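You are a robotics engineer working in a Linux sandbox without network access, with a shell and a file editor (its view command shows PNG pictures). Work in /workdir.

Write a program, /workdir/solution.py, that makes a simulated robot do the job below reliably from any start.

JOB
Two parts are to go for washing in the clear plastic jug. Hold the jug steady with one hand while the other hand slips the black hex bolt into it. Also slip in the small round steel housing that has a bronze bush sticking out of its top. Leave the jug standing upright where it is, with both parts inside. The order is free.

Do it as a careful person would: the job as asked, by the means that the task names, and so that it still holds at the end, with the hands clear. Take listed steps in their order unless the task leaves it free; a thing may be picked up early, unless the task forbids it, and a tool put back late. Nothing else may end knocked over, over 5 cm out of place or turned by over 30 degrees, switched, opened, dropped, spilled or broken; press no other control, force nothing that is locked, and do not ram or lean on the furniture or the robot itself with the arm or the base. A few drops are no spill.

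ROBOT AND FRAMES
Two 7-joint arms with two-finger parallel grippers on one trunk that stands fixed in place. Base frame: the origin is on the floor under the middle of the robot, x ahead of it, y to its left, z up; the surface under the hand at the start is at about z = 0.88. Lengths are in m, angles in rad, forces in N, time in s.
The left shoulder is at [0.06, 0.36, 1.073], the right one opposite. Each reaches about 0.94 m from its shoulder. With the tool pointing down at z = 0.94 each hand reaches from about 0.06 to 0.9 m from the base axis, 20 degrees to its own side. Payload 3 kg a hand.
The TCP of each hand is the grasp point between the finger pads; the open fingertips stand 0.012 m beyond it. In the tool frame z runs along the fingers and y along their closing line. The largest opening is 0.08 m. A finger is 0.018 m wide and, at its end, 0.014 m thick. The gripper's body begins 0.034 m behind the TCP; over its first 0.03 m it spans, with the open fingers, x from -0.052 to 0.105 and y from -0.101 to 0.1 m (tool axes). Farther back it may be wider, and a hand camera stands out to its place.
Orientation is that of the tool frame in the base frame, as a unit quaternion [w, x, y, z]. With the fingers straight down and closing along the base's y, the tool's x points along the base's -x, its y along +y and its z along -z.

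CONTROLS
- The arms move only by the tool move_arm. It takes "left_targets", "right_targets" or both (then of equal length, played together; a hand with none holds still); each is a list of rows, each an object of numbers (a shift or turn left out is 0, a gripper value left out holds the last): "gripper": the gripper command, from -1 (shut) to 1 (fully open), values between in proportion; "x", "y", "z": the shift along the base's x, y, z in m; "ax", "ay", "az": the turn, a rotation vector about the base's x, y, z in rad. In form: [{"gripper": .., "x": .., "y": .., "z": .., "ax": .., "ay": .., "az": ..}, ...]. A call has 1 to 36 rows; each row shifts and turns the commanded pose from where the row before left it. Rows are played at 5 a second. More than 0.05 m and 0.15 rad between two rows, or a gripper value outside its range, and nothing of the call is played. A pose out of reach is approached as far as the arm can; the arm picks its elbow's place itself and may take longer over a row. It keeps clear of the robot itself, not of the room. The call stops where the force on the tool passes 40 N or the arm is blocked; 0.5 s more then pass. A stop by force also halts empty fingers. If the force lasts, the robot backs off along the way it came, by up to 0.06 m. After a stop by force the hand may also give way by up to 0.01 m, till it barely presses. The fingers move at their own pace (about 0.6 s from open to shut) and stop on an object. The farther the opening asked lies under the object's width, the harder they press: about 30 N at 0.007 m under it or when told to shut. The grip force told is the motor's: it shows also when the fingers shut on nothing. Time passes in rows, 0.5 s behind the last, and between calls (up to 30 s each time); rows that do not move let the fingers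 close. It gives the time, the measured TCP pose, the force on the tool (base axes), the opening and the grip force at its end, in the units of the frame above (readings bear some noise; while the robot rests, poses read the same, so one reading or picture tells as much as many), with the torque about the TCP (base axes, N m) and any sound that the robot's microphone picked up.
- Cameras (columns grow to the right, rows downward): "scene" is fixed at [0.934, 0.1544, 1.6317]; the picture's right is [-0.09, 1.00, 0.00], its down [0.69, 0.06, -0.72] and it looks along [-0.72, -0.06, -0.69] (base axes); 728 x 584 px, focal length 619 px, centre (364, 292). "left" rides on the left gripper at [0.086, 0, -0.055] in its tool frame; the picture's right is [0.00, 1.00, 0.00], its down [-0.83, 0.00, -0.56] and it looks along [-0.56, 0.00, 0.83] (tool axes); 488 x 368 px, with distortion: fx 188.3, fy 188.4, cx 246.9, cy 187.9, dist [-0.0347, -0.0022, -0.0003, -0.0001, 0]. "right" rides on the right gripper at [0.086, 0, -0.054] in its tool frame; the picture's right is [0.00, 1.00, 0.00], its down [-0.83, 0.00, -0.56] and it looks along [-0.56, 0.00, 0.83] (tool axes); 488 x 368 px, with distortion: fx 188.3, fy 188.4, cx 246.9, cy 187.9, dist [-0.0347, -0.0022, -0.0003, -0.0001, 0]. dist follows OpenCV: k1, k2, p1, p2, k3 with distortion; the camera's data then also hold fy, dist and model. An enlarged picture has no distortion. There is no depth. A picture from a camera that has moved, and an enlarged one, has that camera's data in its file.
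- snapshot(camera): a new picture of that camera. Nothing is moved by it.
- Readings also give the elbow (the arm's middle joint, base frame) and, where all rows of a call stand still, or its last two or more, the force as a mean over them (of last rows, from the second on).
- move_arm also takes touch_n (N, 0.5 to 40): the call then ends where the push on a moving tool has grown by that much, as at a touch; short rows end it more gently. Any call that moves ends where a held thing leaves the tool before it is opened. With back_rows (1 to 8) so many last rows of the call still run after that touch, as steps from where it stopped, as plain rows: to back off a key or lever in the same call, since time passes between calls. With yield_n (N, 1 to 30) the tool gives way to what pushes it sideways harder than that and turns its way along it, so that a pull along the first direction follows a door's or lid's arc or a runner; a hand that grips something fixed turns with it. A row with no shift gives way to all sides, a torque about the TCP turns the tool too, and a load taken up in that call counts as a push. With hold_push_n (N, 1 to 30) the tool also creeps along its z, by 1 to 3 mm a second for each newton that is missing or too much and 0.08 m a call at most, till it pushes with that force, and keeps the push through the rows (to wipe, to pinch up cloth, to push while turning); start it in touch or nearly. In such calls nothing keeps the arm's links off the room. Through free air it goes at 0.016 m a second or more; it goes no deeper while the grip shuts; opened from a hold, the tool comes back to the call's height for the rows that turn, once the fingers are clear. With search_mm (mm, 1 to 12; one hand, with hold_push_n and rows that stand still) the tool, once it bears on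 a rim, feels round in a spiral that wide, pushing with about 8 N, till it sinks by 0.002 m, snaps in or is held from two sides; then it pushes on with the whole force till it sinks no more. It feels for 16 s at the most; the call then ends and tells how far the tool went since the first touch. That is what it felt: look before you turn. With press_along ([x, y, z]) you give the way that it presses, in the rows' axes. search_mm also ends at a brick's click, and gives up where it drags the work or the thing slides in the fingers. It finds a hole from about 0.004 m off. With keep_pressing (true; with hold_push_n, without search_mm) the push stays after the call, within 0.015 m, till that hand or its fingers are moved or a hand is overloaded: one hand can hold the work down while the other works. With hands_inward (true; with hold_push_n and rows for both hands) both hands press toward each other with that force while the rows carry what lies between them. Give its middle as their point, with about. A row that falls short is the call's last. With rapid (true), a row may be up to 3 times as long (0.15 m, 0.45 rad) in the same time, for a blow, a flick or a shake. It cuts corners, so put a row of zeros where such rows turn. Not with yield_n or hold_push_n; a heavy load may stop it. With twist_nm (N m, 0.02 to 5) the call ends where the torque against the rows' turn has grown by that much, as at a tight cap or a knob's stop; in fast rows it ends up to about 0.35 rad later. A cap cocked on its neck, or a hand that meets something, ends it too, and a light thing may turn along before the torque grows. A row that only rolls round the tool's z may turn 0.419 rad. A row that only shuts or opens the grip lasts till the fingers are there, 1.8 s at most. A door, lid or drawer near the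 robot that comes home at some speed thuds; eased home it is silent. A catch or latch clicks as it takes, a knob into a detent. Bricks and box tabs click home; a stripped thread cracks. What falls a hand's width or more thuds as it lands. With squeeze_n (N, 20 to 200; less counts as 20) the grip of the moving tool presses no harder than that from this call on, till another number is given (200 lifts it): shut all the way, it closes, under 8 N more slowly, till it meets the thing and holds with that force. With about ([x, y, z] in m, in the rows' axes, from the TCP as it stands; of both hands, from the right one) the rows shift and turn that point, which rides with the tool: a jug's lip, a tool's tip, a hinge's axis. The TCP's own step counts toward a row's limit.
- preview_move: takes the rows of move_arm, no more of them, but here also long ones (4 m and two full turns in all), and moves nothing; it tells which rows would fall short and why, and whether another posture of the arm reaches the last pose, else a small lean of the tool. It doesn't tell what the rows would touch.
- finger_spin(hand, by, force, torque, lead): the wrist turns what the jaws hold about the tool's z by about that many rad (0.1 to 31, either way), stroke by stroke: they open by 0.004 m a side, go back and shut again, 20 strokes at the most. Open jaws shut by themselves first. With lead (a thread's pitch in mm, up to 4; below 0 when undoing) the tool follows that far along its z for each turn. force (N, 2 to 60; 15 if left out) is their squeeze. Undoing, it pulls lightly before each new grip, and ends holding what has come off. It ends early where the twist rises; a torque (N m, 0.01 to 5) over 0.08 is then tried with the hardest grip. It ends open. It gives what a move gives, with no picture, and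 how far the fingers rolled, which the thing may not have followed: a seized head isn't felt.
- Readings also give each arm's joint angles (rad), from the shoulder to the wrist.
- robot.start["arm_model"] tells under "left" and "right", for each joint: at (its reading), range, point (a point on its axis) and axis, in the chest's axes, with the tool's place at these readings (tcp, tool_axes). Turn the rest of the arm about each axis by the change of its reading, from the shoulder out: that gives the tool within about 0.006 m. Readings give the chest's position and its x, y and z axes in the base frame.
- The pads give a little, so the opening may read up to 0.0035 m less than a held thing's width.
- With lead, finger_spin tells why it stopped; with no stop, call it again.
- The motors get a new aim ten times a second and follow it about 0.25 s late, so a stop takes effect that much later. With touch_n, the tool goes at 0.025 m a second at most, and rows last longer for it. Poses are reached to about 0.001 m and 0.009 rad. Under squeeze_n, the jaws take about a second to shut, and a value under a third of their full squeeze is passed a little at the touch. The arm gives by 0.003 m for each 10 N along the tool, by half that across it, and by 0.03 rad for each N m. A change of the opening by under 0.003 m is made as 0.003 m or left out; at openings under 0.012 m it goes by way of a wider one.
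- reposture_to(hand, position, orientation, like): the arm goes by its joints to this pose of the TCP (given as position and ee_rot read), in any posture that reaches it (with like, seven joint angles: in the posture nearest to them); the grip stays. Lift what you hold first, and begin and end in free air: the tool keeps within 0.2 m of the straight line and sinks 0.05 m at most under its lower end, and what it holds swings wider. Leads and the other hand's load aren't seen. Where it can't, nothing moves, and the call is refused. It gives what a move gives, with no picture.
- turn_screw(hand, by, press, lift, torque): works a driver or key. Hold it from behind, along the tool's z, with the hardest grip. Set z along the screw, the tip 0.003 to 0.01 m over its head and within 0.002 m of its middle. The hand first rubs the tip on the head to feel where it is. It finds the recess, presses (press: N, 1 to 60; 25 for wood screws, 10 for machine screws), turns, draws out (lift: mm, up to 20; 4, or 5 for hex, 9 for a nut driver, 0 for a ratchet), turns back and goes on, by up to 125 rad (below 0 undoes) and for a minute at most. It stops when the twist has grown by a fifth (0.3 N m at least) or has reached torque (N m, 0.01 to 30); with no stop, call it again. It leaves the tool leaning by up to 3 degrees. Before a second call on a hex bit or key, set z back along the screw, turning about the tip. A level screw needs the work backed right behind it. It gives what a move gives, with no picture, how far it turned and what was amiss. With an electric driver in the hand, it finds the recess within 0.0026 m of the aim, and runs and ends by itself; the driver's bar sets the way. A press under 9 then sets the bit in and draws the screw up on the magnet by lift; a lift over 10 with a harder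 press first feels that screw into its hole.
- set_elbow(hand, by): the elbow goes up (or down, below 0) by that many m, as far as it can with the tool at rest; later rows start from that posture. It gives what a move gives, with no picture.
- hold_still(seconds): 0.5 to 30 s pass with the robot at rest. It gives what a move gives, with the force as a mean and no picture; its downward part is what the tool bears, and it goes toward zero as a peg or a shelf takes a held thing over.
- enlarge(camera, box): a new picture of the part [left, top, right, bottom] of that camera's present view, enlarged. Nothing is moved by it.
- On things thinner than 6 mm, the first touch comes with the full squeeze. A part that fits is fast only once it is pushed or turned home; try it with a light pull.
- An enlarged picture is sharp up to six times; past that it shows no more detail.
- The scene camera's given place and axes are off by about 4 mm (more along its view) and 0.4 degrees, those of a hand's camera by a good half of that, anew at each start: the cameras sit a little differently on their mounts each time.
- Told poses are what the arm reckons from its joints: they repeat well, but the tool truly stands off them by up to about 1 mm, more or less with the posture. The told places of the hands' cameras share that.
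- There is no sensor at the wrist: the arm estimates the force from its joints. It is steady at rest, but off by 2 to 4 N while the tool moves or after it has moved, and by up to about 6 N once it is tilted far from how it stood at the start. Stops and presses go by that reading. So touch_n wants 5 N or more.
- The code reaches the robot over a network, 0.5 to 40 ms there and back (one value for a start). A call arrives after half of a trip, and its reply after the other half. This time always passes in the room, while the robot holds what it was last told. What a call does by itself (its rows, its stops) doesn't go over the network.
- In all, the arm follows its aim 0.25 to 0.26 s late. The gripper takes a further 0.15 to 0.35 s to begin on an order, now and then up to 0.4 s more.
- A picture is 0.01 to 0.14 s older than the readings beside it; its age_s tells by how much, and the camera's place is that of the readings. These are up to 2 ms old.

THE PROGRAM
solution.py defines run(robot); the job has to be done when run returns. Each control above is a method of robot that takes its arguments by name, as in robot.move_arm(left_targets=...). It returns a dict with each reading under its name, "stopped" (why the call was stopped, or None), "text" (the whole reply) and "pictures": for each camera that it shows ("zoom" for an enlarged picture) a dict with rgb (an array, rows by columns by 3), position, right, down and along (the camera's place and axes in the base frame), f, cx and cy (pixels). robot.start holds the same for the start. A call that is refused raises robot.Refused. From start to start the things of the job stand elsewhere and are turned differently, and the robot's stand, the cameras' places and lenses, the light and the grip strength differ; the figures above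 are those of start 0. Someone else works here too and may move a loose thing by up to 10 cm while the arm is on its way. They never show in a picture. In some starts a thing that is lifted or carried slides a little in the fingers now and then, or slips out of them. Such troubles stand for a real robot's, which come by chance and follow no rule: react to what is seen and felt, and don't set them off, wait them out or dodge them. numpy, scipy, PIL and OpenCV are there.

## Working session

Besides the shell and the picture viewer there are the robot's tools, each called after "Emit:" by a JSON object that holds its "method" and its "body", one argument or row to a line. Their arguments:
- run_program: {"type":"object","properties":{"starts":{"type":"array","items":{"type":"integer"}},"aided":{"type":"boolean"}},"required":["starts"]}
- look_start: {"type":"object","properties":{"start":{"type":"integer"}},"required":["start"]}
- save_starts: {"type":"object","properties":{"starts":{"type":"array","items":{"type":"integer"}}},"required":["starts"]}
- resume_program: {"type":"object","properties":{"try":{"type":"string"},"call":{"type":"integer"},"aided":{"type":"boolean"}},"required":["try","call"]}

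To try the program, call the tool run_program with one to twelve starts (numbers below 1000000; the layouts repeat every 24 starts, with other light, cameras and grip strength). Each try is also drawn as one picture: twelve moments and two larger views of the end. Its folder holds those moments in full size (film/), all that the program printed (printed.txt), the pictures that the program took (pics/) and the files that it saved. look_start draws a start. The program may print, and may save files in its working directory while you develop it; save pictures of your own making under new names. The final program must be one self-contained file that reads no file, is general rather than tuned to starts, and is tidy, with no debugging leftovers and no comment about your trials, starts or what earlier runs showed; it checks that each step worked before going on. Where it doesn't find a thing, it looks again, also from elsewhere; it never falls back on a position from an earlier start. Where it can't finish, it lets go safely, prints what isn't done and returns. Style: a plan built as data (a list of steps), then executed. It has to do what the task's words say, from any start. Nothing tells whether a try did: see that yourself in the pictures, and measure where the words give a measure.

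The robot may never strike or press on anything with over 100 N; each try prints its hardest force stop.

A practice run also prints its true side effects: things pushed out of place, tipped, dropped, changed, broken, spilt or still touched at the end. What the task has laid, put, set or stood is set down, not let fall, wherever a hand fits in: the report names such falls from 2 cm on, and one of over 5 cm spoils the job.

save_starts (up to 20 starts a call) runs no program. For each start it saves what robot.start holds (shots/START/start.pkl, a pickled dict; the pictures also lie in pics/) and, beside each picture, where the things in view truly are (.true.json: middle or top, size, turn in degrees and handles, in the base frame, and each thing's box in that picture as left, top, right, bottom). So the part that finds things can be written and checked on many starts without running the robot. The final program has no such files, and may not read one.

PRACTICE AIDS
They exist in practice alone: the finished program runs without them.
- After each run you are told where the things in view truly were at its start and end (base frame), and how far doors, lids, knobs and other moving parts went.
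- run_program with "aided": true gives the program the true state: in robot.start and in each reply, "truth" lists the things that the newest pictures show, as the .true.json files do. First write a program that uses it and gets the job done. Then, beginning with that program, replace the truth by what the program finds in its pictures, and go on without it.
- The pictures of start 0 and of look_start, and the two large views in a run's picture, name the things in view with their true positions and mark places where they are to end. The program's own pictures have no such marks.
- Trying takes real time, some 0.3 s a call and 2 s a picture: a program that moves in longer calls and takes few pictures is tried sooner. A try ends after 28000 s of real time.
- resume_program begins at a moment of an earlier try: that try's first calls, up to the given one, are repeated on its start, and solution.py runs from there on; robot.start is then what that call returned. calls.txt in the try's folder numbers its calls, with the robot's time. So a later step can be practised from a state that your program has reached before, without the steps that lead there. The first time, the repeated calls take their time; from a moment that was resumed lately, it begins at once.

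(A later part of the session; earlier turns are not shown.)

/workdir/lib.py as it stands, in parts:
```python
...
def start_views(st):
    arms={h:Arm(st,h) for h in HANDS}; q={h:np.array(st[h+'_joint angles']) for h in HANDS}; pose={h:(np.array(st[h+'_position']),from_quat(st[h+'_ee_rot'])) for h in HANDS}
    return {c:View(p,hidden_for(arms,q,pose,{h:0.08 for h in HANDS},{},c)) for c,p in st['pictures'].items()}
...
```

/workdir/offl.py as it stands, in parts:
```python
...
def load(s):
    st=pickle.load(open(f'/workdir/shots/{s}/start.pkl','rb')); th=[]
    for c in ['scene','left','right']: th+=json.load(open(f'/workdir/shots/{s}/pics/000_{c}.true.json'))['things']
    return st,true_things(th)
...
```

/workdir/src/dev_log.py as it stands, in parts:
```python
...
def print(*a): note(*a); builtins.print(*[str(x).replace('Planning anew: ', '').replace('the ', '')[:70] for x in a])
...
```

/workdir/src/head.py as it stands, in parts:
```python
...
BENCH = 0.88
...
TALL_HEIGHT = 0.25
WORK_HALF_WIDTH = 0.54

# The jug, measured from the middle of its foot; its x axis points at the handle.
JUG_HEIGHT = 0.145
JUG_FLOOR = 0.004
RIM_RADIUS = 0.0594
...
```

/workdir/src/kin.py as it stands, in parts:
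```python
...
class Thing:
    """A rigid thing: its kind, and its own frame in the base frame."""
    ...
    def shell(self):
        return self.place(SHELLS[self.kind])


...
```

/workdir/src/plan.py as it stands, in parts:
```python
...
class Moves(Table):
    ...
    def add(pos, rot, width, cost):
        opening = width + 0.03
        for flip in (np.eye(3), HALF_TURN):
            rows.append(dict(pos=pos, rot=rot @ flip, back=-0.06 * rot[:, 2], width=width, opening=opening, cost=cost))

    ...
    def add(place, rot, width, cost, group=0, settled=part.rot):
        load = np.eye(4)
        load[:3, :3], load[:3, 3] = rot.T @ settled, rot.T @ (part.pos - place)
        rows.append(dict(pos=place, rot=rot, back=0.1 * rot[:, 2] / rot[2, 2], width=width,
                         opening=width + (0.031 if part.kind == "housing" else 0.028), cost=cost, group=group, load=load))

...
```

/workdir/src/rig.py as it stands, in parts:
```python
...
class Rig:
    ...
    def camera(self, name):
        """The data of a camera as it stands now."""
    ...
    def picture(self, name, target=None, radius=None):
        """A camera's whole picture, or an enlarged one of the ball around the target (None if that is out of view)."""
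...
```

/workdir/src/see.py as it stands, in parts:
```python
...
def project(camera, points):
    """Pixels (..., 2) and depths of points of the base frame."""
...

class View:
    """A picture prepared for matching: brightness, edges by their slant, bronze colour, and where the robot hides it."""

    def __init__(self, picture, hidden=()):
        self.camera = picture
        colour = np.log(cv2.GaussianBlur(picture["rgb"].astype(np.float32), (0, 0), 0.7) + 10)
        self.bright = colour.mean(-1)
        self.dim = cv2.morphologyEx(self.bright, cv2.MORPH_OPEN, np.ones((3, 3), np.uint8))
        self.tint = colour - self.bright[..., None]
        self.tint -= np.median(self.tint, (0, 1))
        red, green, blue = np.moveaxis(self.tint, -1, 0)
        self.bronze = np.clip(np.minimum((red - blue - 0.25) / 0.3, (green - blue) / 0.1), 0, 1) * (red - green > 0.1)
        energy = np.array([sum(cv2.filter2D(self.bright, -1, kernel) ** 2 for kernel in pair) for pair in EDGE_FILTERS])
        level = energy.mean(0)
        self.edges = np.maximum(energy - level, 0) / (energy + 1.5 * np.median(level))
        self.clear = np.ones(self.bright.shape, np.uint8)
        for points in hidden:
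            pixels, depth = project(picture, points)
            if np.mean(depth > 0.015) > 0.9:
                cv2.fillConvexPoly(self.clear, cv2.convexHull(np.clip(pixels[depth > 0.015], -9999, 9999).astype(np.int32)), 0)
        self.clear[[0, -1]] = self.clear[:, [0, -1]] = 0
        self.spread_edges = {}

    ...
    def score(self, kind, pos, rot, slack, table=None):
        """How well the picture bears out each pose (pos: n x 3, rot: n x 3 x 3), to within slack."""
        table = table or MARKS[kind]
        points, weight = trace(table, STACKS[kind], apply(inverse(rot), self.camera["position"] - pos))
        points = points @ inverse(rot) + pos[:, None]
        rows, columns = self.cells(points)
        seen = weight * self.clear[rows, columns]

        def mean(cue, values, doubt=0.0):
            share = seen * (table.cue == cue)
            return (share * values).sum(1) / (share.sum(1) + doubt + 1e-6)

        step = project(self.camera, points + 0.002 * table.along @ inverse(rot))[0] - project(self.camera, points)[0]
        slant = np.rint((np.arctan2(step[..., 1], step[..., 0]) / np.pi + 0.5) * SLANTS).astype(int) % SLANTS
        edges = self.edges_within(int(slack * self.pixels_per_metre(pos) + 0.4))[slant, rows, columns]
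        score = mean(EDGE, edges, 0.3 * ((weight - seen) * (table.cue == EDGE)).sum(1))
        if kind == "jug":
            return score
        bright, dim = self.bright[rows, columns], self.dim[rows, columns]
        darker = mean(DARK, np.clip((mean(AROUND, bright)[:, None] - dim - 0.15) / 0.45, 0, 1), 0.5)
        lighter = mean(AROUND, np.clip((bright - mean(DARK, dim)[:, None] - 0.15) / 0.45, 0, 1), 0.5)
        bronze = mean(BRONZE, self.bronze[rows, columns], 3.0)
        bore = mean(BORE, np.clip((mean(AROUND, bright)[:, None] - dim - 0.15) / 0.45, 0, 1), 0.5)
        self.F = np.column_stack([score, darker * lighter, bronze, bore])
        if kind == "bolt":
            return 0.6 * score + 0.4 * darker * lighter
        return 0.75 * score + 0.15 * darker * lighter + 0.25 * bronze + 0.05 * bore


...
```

View /tmp/z.png

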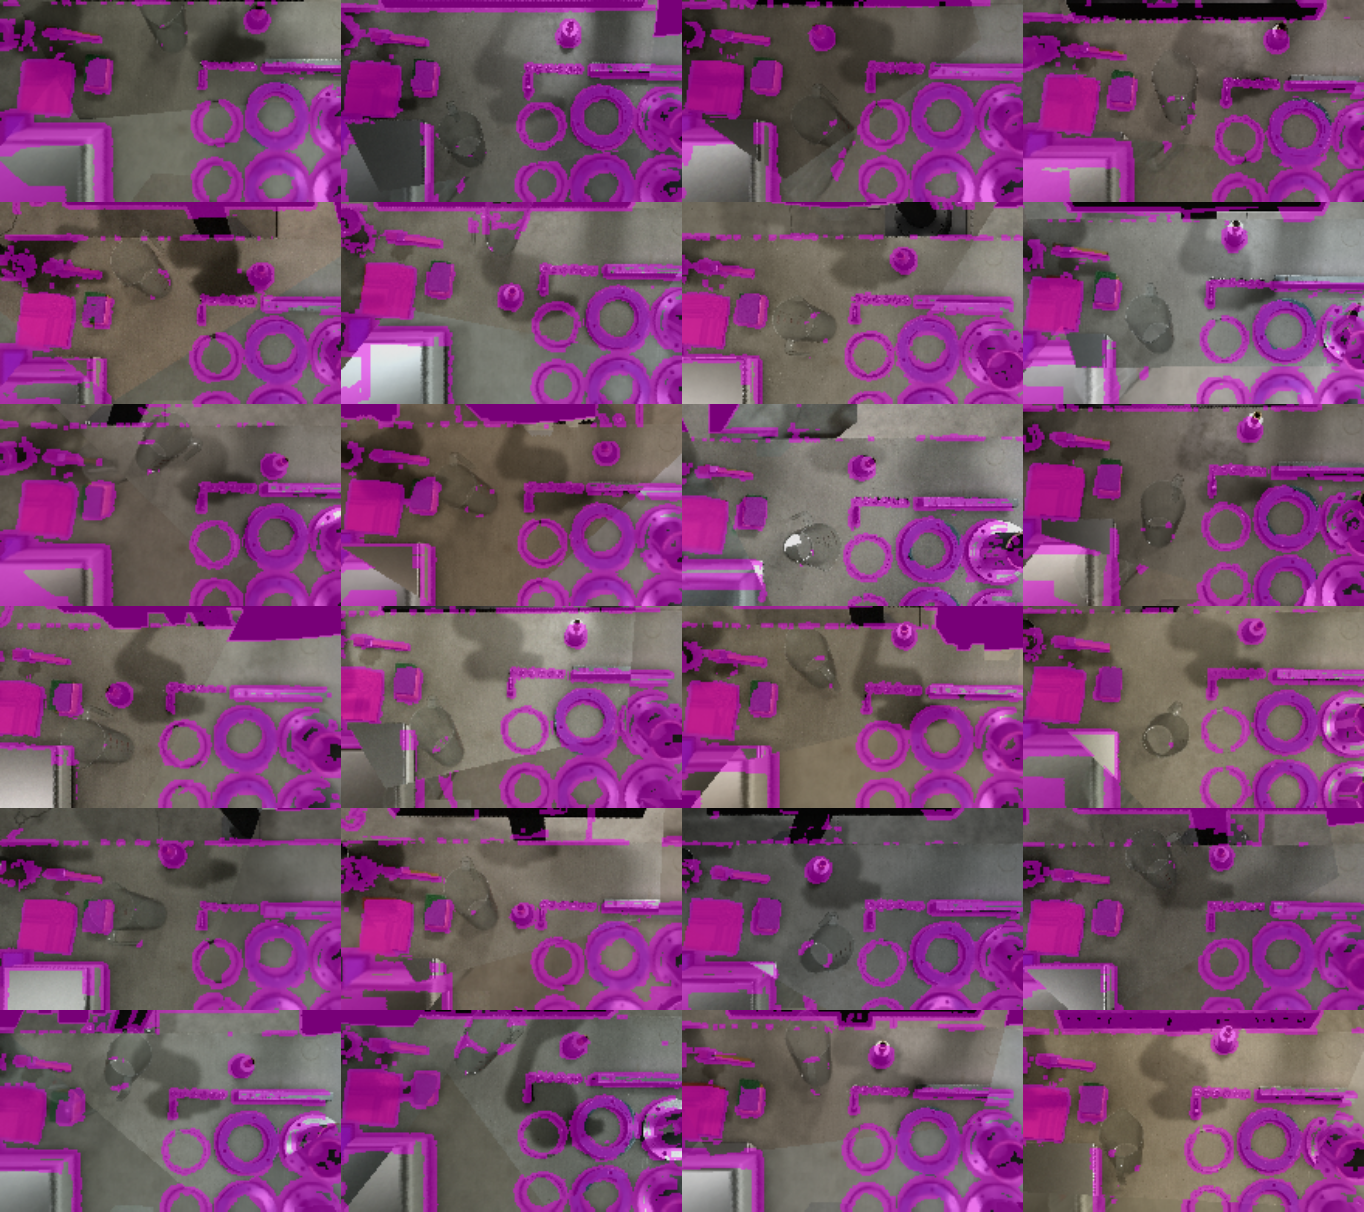

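```bash
cd /workdir && export OMP_NUM_THREADS=1 OPENBLAS_NUM_THREADS=1 && cat > /tmp/add.py <<'E'


class Bench:
    """A map of the bench top: how far each place is from the things that lie on it, and from its near edge."""

    CELL = 0.005

    def __init__(self, views, things):
        xs, ys = (np.arange(a, b, self.CELL) for a, b in zip(NEAR_CORNER, FAR_CORNER))
        grid = np.stack(np.meshgrid(xs, ys, BENCH, indexing="ij"), -1)[:, :, 0]
        known = [thing for thing in things if thing.kind != "bolt"]
        layers = np.array([self.unevenness(view, grid, known) for view in views])
        seen = np.isfinite(layers).any(0)
        lines = np.percentile(np.where(seen, np.fmin.reduce(layers), 0)[:, np.abs(ys) < 0.3], 35, axis=1)
        lines[xs > min(thing.pos[0] for thing in things) - 0.015] = 0
        self.edge = xs[lines.argmax()]
        taken = ~seen | (np.fmax.reduce(layers) > 1)
        apart = [np.linalg.norm((grid - thing.pos)[..., :2], axis=-1) for thing in known]
        taken[(np.min(apart, 0) < 0.05) | (~seen & (np.min(apart, 0) < 0.11))] = False
        taken = cv2.medianBlur(taken.astype(np.uint8), 3)
        taken[:lines.argmax() + 4] = 0
        roomy = cv2.morphologyEx(1 - taken, cv2.MORPH_OPEN, cv2.getStructuringElement(cv2.MORPH_ELLIPSE, (9, 9)))
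        patches = cv2.connectedComponents(roomy)[1]
        free = np.isin(patches, patches[np.min(apart, 0) < 0.02]) & (roomy > 0)
        self.room = self.CELL * cv2.distanceTransform(np.pad(free, 1).astype(np.uint8), cv2.DIST_L2, 5)

    @staticmethod
    def unevenness(view, grid, known):
        """How much each place differs from bare bench by sharp detail or by colour, 1 being the limit; NaN where it is not seen well."""
        sight, cells = grid - view.camera["position"], view.cells(grid)
        distance = np.linalg.norm(sight, axis=-1)
        clear = cv2.erode(view.clear * unhidden(view.camera, [thing.shell() for thing in known]), np.ones((7, 7), np.uint8))
        seen = (clear[cells] > 0) & (distance < 0.0042 * view.camera["f"]) & (-sight[..., 2] > 0.45 * distance)
        if seen.sum() < 500:
            return np.full(seen.shape, np.nan)
        detail = cv2.GaussianBlur(np.abs(view.bright - cv2.GaussianBlur(view.bright, (0, 0), 1.5)), (0, 0), 1.0)[cells]
        tint = cv2.GaussianBlur(view.tint, (0, 0), 1.5)[cells]
        colour = np.linalg.norm(tint - np.median(tint[seen], 0), axis=-1)
        return np.where(seen, np.maximum(detail / (0.018 + 1.5 * np.median(detail[seen])), colour / 0.2), np.nan)

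    def clearance(self, points):
        cells = np.clip(np.rint((points[..., :2] - NEAR_CORNER) / self.CELL) + 1, 0, np.array(self.room.shape) - 1).astype(np.intp)
        return self.room[cells[..., 0], cells[..., 1]]
E
python3 - <<'E'
s=open('src/see.py').read()
a=s.index("        self.clear = np.ones(self.bright.shape"); b=s.index("        self.spread_edges = {}")
s=s[:a]+"        self.clear = unhidden(picture, hidden)\n"+s[b:]
s=s.replace('''class View:''','''def unhidden(picture, clouds):
    """A mask of the picture without its border and without the hulls of these clouds of points."""
    mask = np.pad(np.ones(np.subtract(picture["rgb"].shape[:2], 2), np.uint8), 1)
    for points in clouds:
        pixels, depth = project(picture, points)
        if np.mean(depth > 0.015) > 0.9:
            cv2.fillConvexPoly(mask, cv2.convexHull(np.clip(pixels[depth > 0.015], -9999, 9999).astype(np.int32)), 0)
    return mask


class View:''')
s=s.replace("        self.F = np.column_stack([score, darker * lighter, bronze, bore])\n","")
open('src/see.py','w').write(s+open('/tmp/add.py').read())
h=open('src/head.py').read()
h=h.replace("WORK_HALF_WIDTH = 0.54\n","WORK_HALF_WIDTH = 0.54\n\n# Corners (x, y) of the part of the bench that the hands reach.\nNEAR_CORNER, FAR_CORNER = np.array([0.3, -0.55]), np.array([0.95, 0.55])\n")
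open('src/head.py','w').write(h)
E
cat > /tmp/c.py <<'E'
exec(open('/workdir/lib.py').read())
from offl import load
G=np.stack(np.meshgrid(np.arange(0.3,0.95,0.005),np.arange(-0.55,0.55,0.005),BENCH,indexing='ij'),-1)[:,:,0]
ims=[];lab=[]
for s in map(int,sys.argv[1:]):
    st,T=load(s); V=start_views(st); T={k:Thing(k,t.pos,t.rot) for k,t in T.items()}; b=Bench(V.values(),T.values()); B=b.clearance(G)
    print(round(1000*(T['bolt'].pos[0]-b.edge)),end=' ')
    im=np.zeros(G.shape)
    for c in ('right','left','scene'):
        v=V[c]; r,k=v.cells(G); im=np.where(v.clear[r,k][...,None]>0,v.camera['rgb'][r,k],im)
    im=im*0.9; im[B==0]=im[B==0]*0.5+(90,0,90); im[B>0.04]+=(0,40,0); im[int(round((b.edge-0.3)/0.005))]=255
    ims.append(cv2.resize(im,None,fx=1.55,fy=1.55))
ims=ims[:24]
M=np.vstack([np.hstack(ims[i:i+4]) for i in range(0,len(ims),4)]); cv2.imwrite('/tmp/z.png',np.clip(M,0,255).astype(np.uint8)[...,::-1])
E
python3 /tmp/c.py $(seq 0 39)
```

```text
252 242 252 247 352 247 252 287 247 247 252 252 47 247 312 247 252 252 252 357 312 247 297 257 257 247 257 312 247 252 347 287 252 247 362 257 252 242 302 242 
```

View /tmp/z.png

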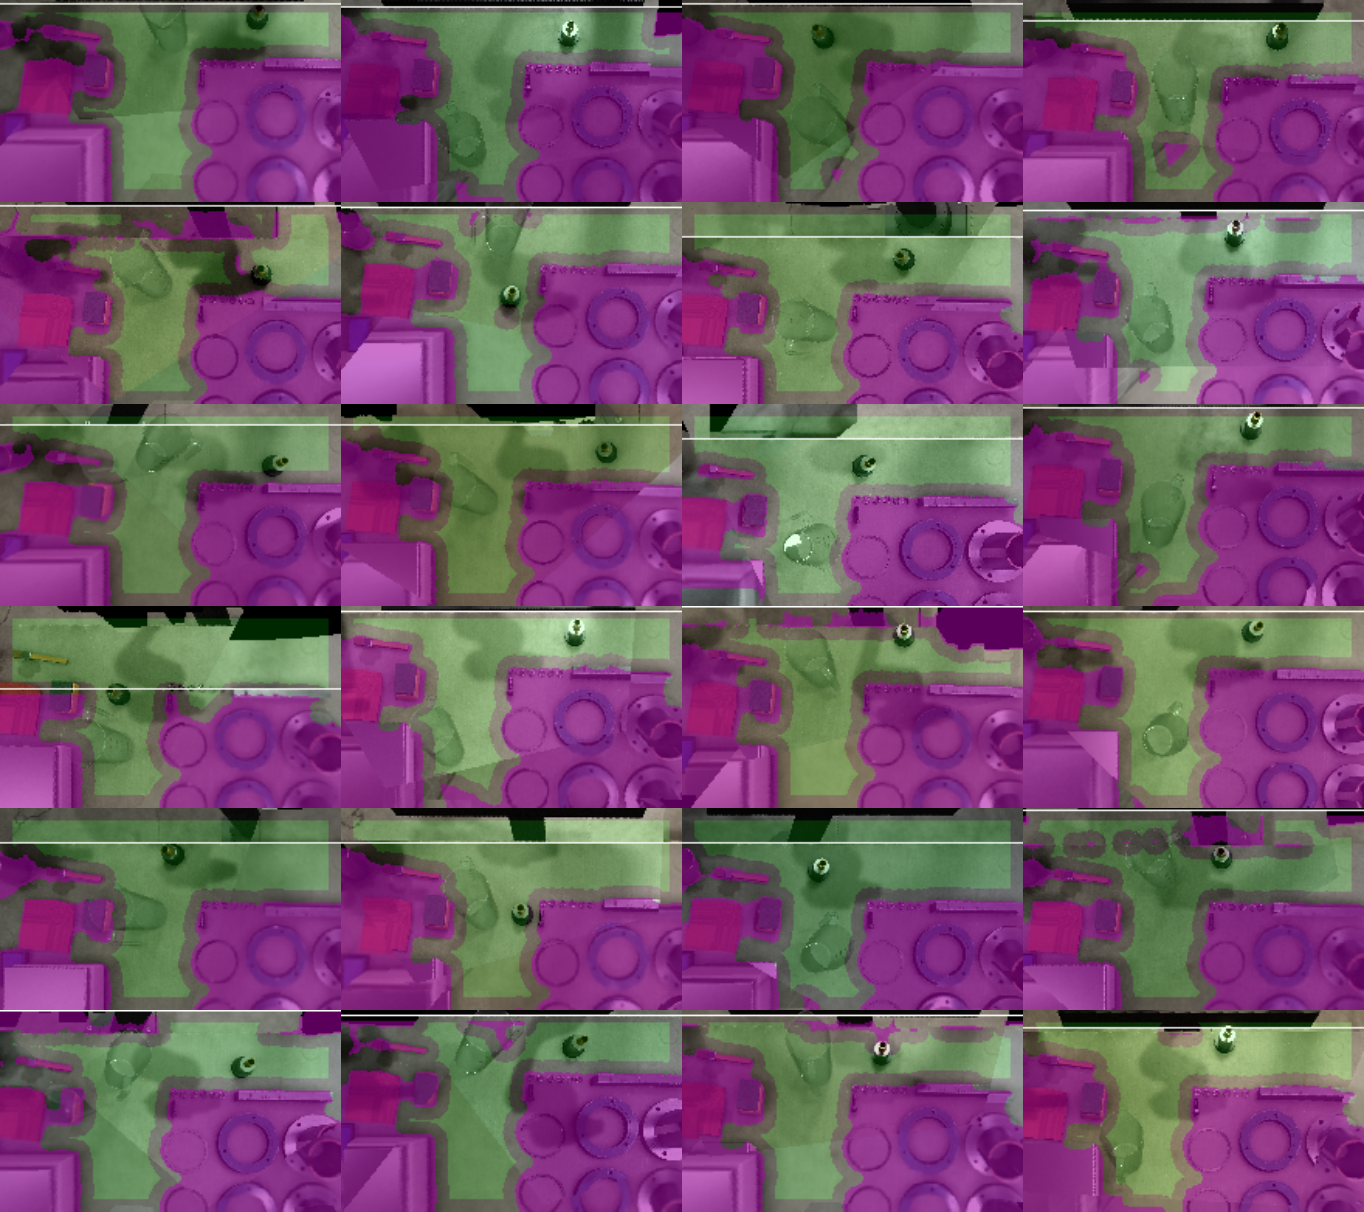

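```bash
cd /workdir && export OMP_NUM_THREADS=1 OPENBLAS_NUM_THREADS=1 && cat > /tmp/d.py <<'E'
exec(open('/workdir/lib.py').read())
from offl import load
import warnings; warnings.simplefilter('ignore')
xs=np.arange(0.3,0.95,0.005); ys=np.arange(-0.55,0.55,0.005)
G=np.stack(np.meshgrid(xs,ys,BENCH,indexing='ij'),-1)[:,:,0]
def line(view):
    a,b=(view.cells(G+(d,0,0)) for d in (-0.003,0.003))
    seen=(view.clear[a]*view.clear[b]>0)&(np.abs(G[...,1])<0.4)
    step=np.sign(view.bright[a]-view.bright[b])*seen
    s=np.abs(step.sum(1))/(seen.sum(1)+20)
    return np.where(seen.sum(1)>30,np.maximum(s,np.maximum(np.roll(s,1),np.roll(s,-1))),np.nan)
for s in range(40):
    st,T=load(s); V=start_views(st); L=np.array([line(v) for v in V.values()]); n=np.isfinite(L).sum(0)
    c=np.nansum(L,0)/(n+0.7); c2=np.where(n>0,np.nanmin(L,0),0)*n/(n+0.5); lim=min(t.pos[0] for t in T.values())-0.015
    e=T['bolt'].pos[0]-0.249; ok=np.abs(xs-e)<0.018
    print(s,*[f"{q[ok].max():.2f}/{q[~ok&(xs<lim)].max():.2f}" for q in (c,c2)],end=' | ' if s%4!=3 else '\n')
E
python3 /tmp/d.py
```

```text
0 0.42/0.22 0.23/0.18 | 1 0.52/0.22 0.59/0.25 | 2 0.52/0.31 0.48/0.30 | 3 0.59/0.41 0.51/0.24
4 0.35/0.46 0.27/0.52 | 5 0.50/0.20 0.56/0.23 | 6 0.62/0.52 0.57/0.42 | 7 0.24/0.46 0.25/0.53
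8 0.38/0.31 0.25/0.25 | 9 0.32/0.39 0.28/0.38 | 10 0.51/0.42 0.27/0.26 | 11 0.54/0.24 0.45/0.25
12 0.31/0.39 0.28/0.32 | 13 0.54/0.19 0.45/0.20 | 14 0.38/0.38 0.35/0.33 | 15 0.26/0.14 0.17/0.12
16 0.56/0.52 0.27/0.18 | 17 0.47/0.49 0.46/0.36 | 18 0.46/0.41 0.32/0.31 | 19 0.20/0.48 0.12/0.55
20 0.30/0.45 0.22/0.50 | 21 0.44/0.28 0.50/0.26 | 22 0.27/0.51 0.20/0.58 | 23 0.48/0.52 0.54/0.59
24 0.52/0.19 0.59/0.22 | 25 0.44/0.36 0.44/0.34 | 26 0.39/0.31 0.36/0.31 | 27 0.40/0.40 0.30/0.27
28 0.49/0.42 0.26/0.32 | 29 0.36/0.27 0.32/0.26 | 30 0.38/0.52 0.28/0.59 | 31 0.27/0.39 0.27/0.44
32 0.42/0.42 0.22/0.30 | 33 0.51/0.41 0.45/0.33 | 34 0.46/0.39 0.35/0.33 | 35 0.51/0.18 0.58/0.21
36 0.37/0.49 0.30/0.44 | 37 0.52/0.24 0.59/0.24 | 38 0.28/0.52 0.25/0.59 | 39 0.49/0.30 0.56/0.24
```

```bash
cd /workdir && export OMP_NUM_THREADS=1 OPENBLAS_NUM_THREADS=1 && cat > /tmp/d.py <<'E'
exec(open('/workdir/lib.py').read())
from offl import load
import warnings; warnings.simplefilter('ignore')
xs=np.arange(0.3,0.95,0.005); ys=np.arange(-0.55,0.55,0.005)
G=np.stack(np.meshgrid(xs,ys,BENCH,indexing='ij'),-1)[:,:,0]
for s in range(40):
    st,T=load(s); V=start_views(st); known=[Thing(k,T[k].pos,T[k].rot) for k in ('jug','housing')]
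    L=np.array([Bench.unevenness(v,G,known) for v in V.values()]); U=np.nan_to_num(np.fmax.reduce(L),nan=1)
    U=cv2.dilate(U,np.ones((3,1)))[:,np.abs(ys)<0.35]
    share=np.clip((U-0.5)/0.4,0,1).mean(1); c=share-np.maximum(np.roll(share,-5),np.roll(share,-9))
    lim=min(t.pos[0] for t in T.values())-0.015; e=T['bolt'].pos[0]-0.249; ok=np.abs(xs-e)<0.018
    i=np.flatnonzero((c>0.3)&(xs<lim))
    print(s,f"{c[ok].max():.2f}/{c[(xs>e+0.025)&(xs<lim)].max(initial=0):.2f} {round(1000*(xs[i[-1]]-e)) if len(i) else None}",end=' | ' if s%5!=4 else '\n')
E
python3 /tmp/d.py
```

```text
0 0.77/0.00 2 | 1 0.91/0.00 22 | 2 0.99/0.00 12 | 3 0.88/0.00 12 | 4 0.84/0.00 7
5 0.72/0.02 12 | 6 0.89/0.00 7 | 7 0.74/0.00 7 | 8 0.90/0.00 12 | 9 0.79/0.00 12
10 0.97/0.00 7 | 11 0.88/0.00 7 | 12 0.67/0.25 7 | 13 0.91/0.00 17 | 14 0.75/0.00 7
15 0.76/0.00 12 | 16 0.84/0.00 12 | 17 0.92/0.23 12 | 18 0.98/0.00 7 | 19 0.61/0.00 7
20 0.65/0.00 17 | 21 0.64/0.00 12 | 22 0.72/0.00 7 | 23 0.87/0.00 12 | 24 0.67/0.05 7
25 1.00/0.00 12 | 26 0.99/0.00 12 | 27 0.84/0.00 7 | 28 0.98/0.00 12 | 29 0.99/0.00 7
30 0.86/0.00 12 | 31 0.52/0.02 7 | 32 0.91/0.00 2 | 33 0.97/0.00 17 | 34 0.97/0.00 12
35 0.74/0.07 2 | 36 0.97/0.13 12 | 37 0.90/0.00 22 | 38 0.78/0.00 7 | 39 0.87/0.03 22
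```

```bash
cd /workdir && export OMP_NUM_THREADS=1 OPENBLAS_NUM_THREADS=1 && python3 - <<'E'
s=open('src/see.py').read()
a=s.index("        layers = np.array([self.unevenness"); b=s.index("        roomy = ")
s=s[:a]+'''        uneven = np.fmax.reduce([self.unevenness(view, grid, known) for view in views])
        unseen, uneven = np.isnan(uneven), np.nan_to_num(uneven, nan=2.0)
        share = np.clip((cv2.dilate(uneven, np.ones((3, 1))) - 0.5) / 0.4, 0, 1)[:, np.abs(ys) < 0.35].mean(1)
        line = share - np.maximum(np.roll(share, -5), np.roll(share, -9))
        self.edge = xs[(line > 0.4) & (xs < min(thing.pos[0] for thing in things) - 0.015)].max(initial=xs[0])
        apart = np.min([np.linalg.norm((grid - thing.pos)[..., :2], axis=-1) for thing in known], 0)
        taken = (uneven > 1) & (apart > np.where(unseen, 0.11, 0.05)) & (xs > self.edge + 0.01)[:, None]
        taken = cv2.medianBlur(taken.astype(np.uint8), 3)
'''+s[b:]
s=s.replace("patches[np.min(apart, 0) < 0.02]","patches[apart < 0.02]")
open('src/see.py','w').write(s)
E
sed -n '/^class Bench/,$p' src/see.py | head -32; python3 /tmp/c.py $(seq 0 39)
```

```text
class Bench:
    """A map of the bench top: how far each place is from the things that lie on it, and from its near edge."""

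    CELL = 0.005

    def __init__(self, views, things):
        xs, ys = (np.arange(a, b, self.CELL) for a, b in zip(NEAR_CORNER, FAR_CORNER))
        grid = np.stack(np.meshgrid(xs, ys, BENCH, indexing="ij"), -1)[:, :, 0]
        known = [thing for thing in things if thing.kind != "bolt"]
        uneven = np.fmax.reduce([self.unevenness(view, grid, known) for view in views])
        unseen, uneven = np.isnan(uneven), np.nan_to_num(uneven, nan=2.0)
        share = np.clip((cv2.dilate(uneven, np.ones((3, 1))) - 0.5) / 0.4, 0, 1)[:, np.abs(ys) < 0.35].mean(1)
        line = share - np.maximum(np.roll(share, -5), np.roll(share, -9))
        self.edge = xs[(line > 0.4) & (xs < min(thing.pos[0] for thing in things) - 0.015)].max(initial=xs[0])
        apart = np.min([np.linalg.norm((grid - thing.pos)[..., :2], axis=-1) for thing in known], 0)
        taken = (uneven > 1) & (apart > np.where(unseen, 0.11, 0.05)) & (xs > self.edge + 0.01)[:, None]
        taken = cv2.medianBlur(taken.astype(np.uint8), 3)
        roomy = cv2.morphologyEx(1 - taken, cv2.MORPH_OPEN, cv2.getStructuringElement(cv2.MORPH_ELLIPSE, (9, 9)))
        patches = cv2.connectedComponents(roomy)[1]
        free = np.isin(patches, patches[apart < 0.02]) & (roomy > 0)
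        self.room = self.CELL * cv2.distanceTransform(np.pad(free, 1).astype(np.uint8), cv2.DIST_L2, 5)

    @staticmethod
    def unevenness(view, grid, known):
        """How much each place differs from bare bench by sharp detail or by colour, 1 being the limit; NaN where it is not seen well."""
        sight, cells = grid - view.camera["position"], view.cells(grid)
        distance = np.linalg.norm(sight, axis=-1)
        clear = cv2.erode(view.clear * unhidden(view.camera, [thing.shell() for thing in known]), np.ones((7, 7), np.uint8))
        seen = (clear[cells] > 0) & (distance < 0.0042 * view.camera["f"]) & (-sight[..., 2] > 0.45 * distance)
        if seen.sum() < 500:
            return np.full(seen.shape, np.nan)
        detail = cv2.GaussianBlur(np.abs(view.bright - cv2.GaussianBlur(view.bright, (0, 0), 1.5)), (0, 0), 1.0)[cells]
247 227 237 237 242 237 242 252 237 242 242 242 242 237 242 237 237 237 242 242 237 237 247 237 247 237 237 242 242 242 242 242 247 237 237 247 237 227 242 227 
```

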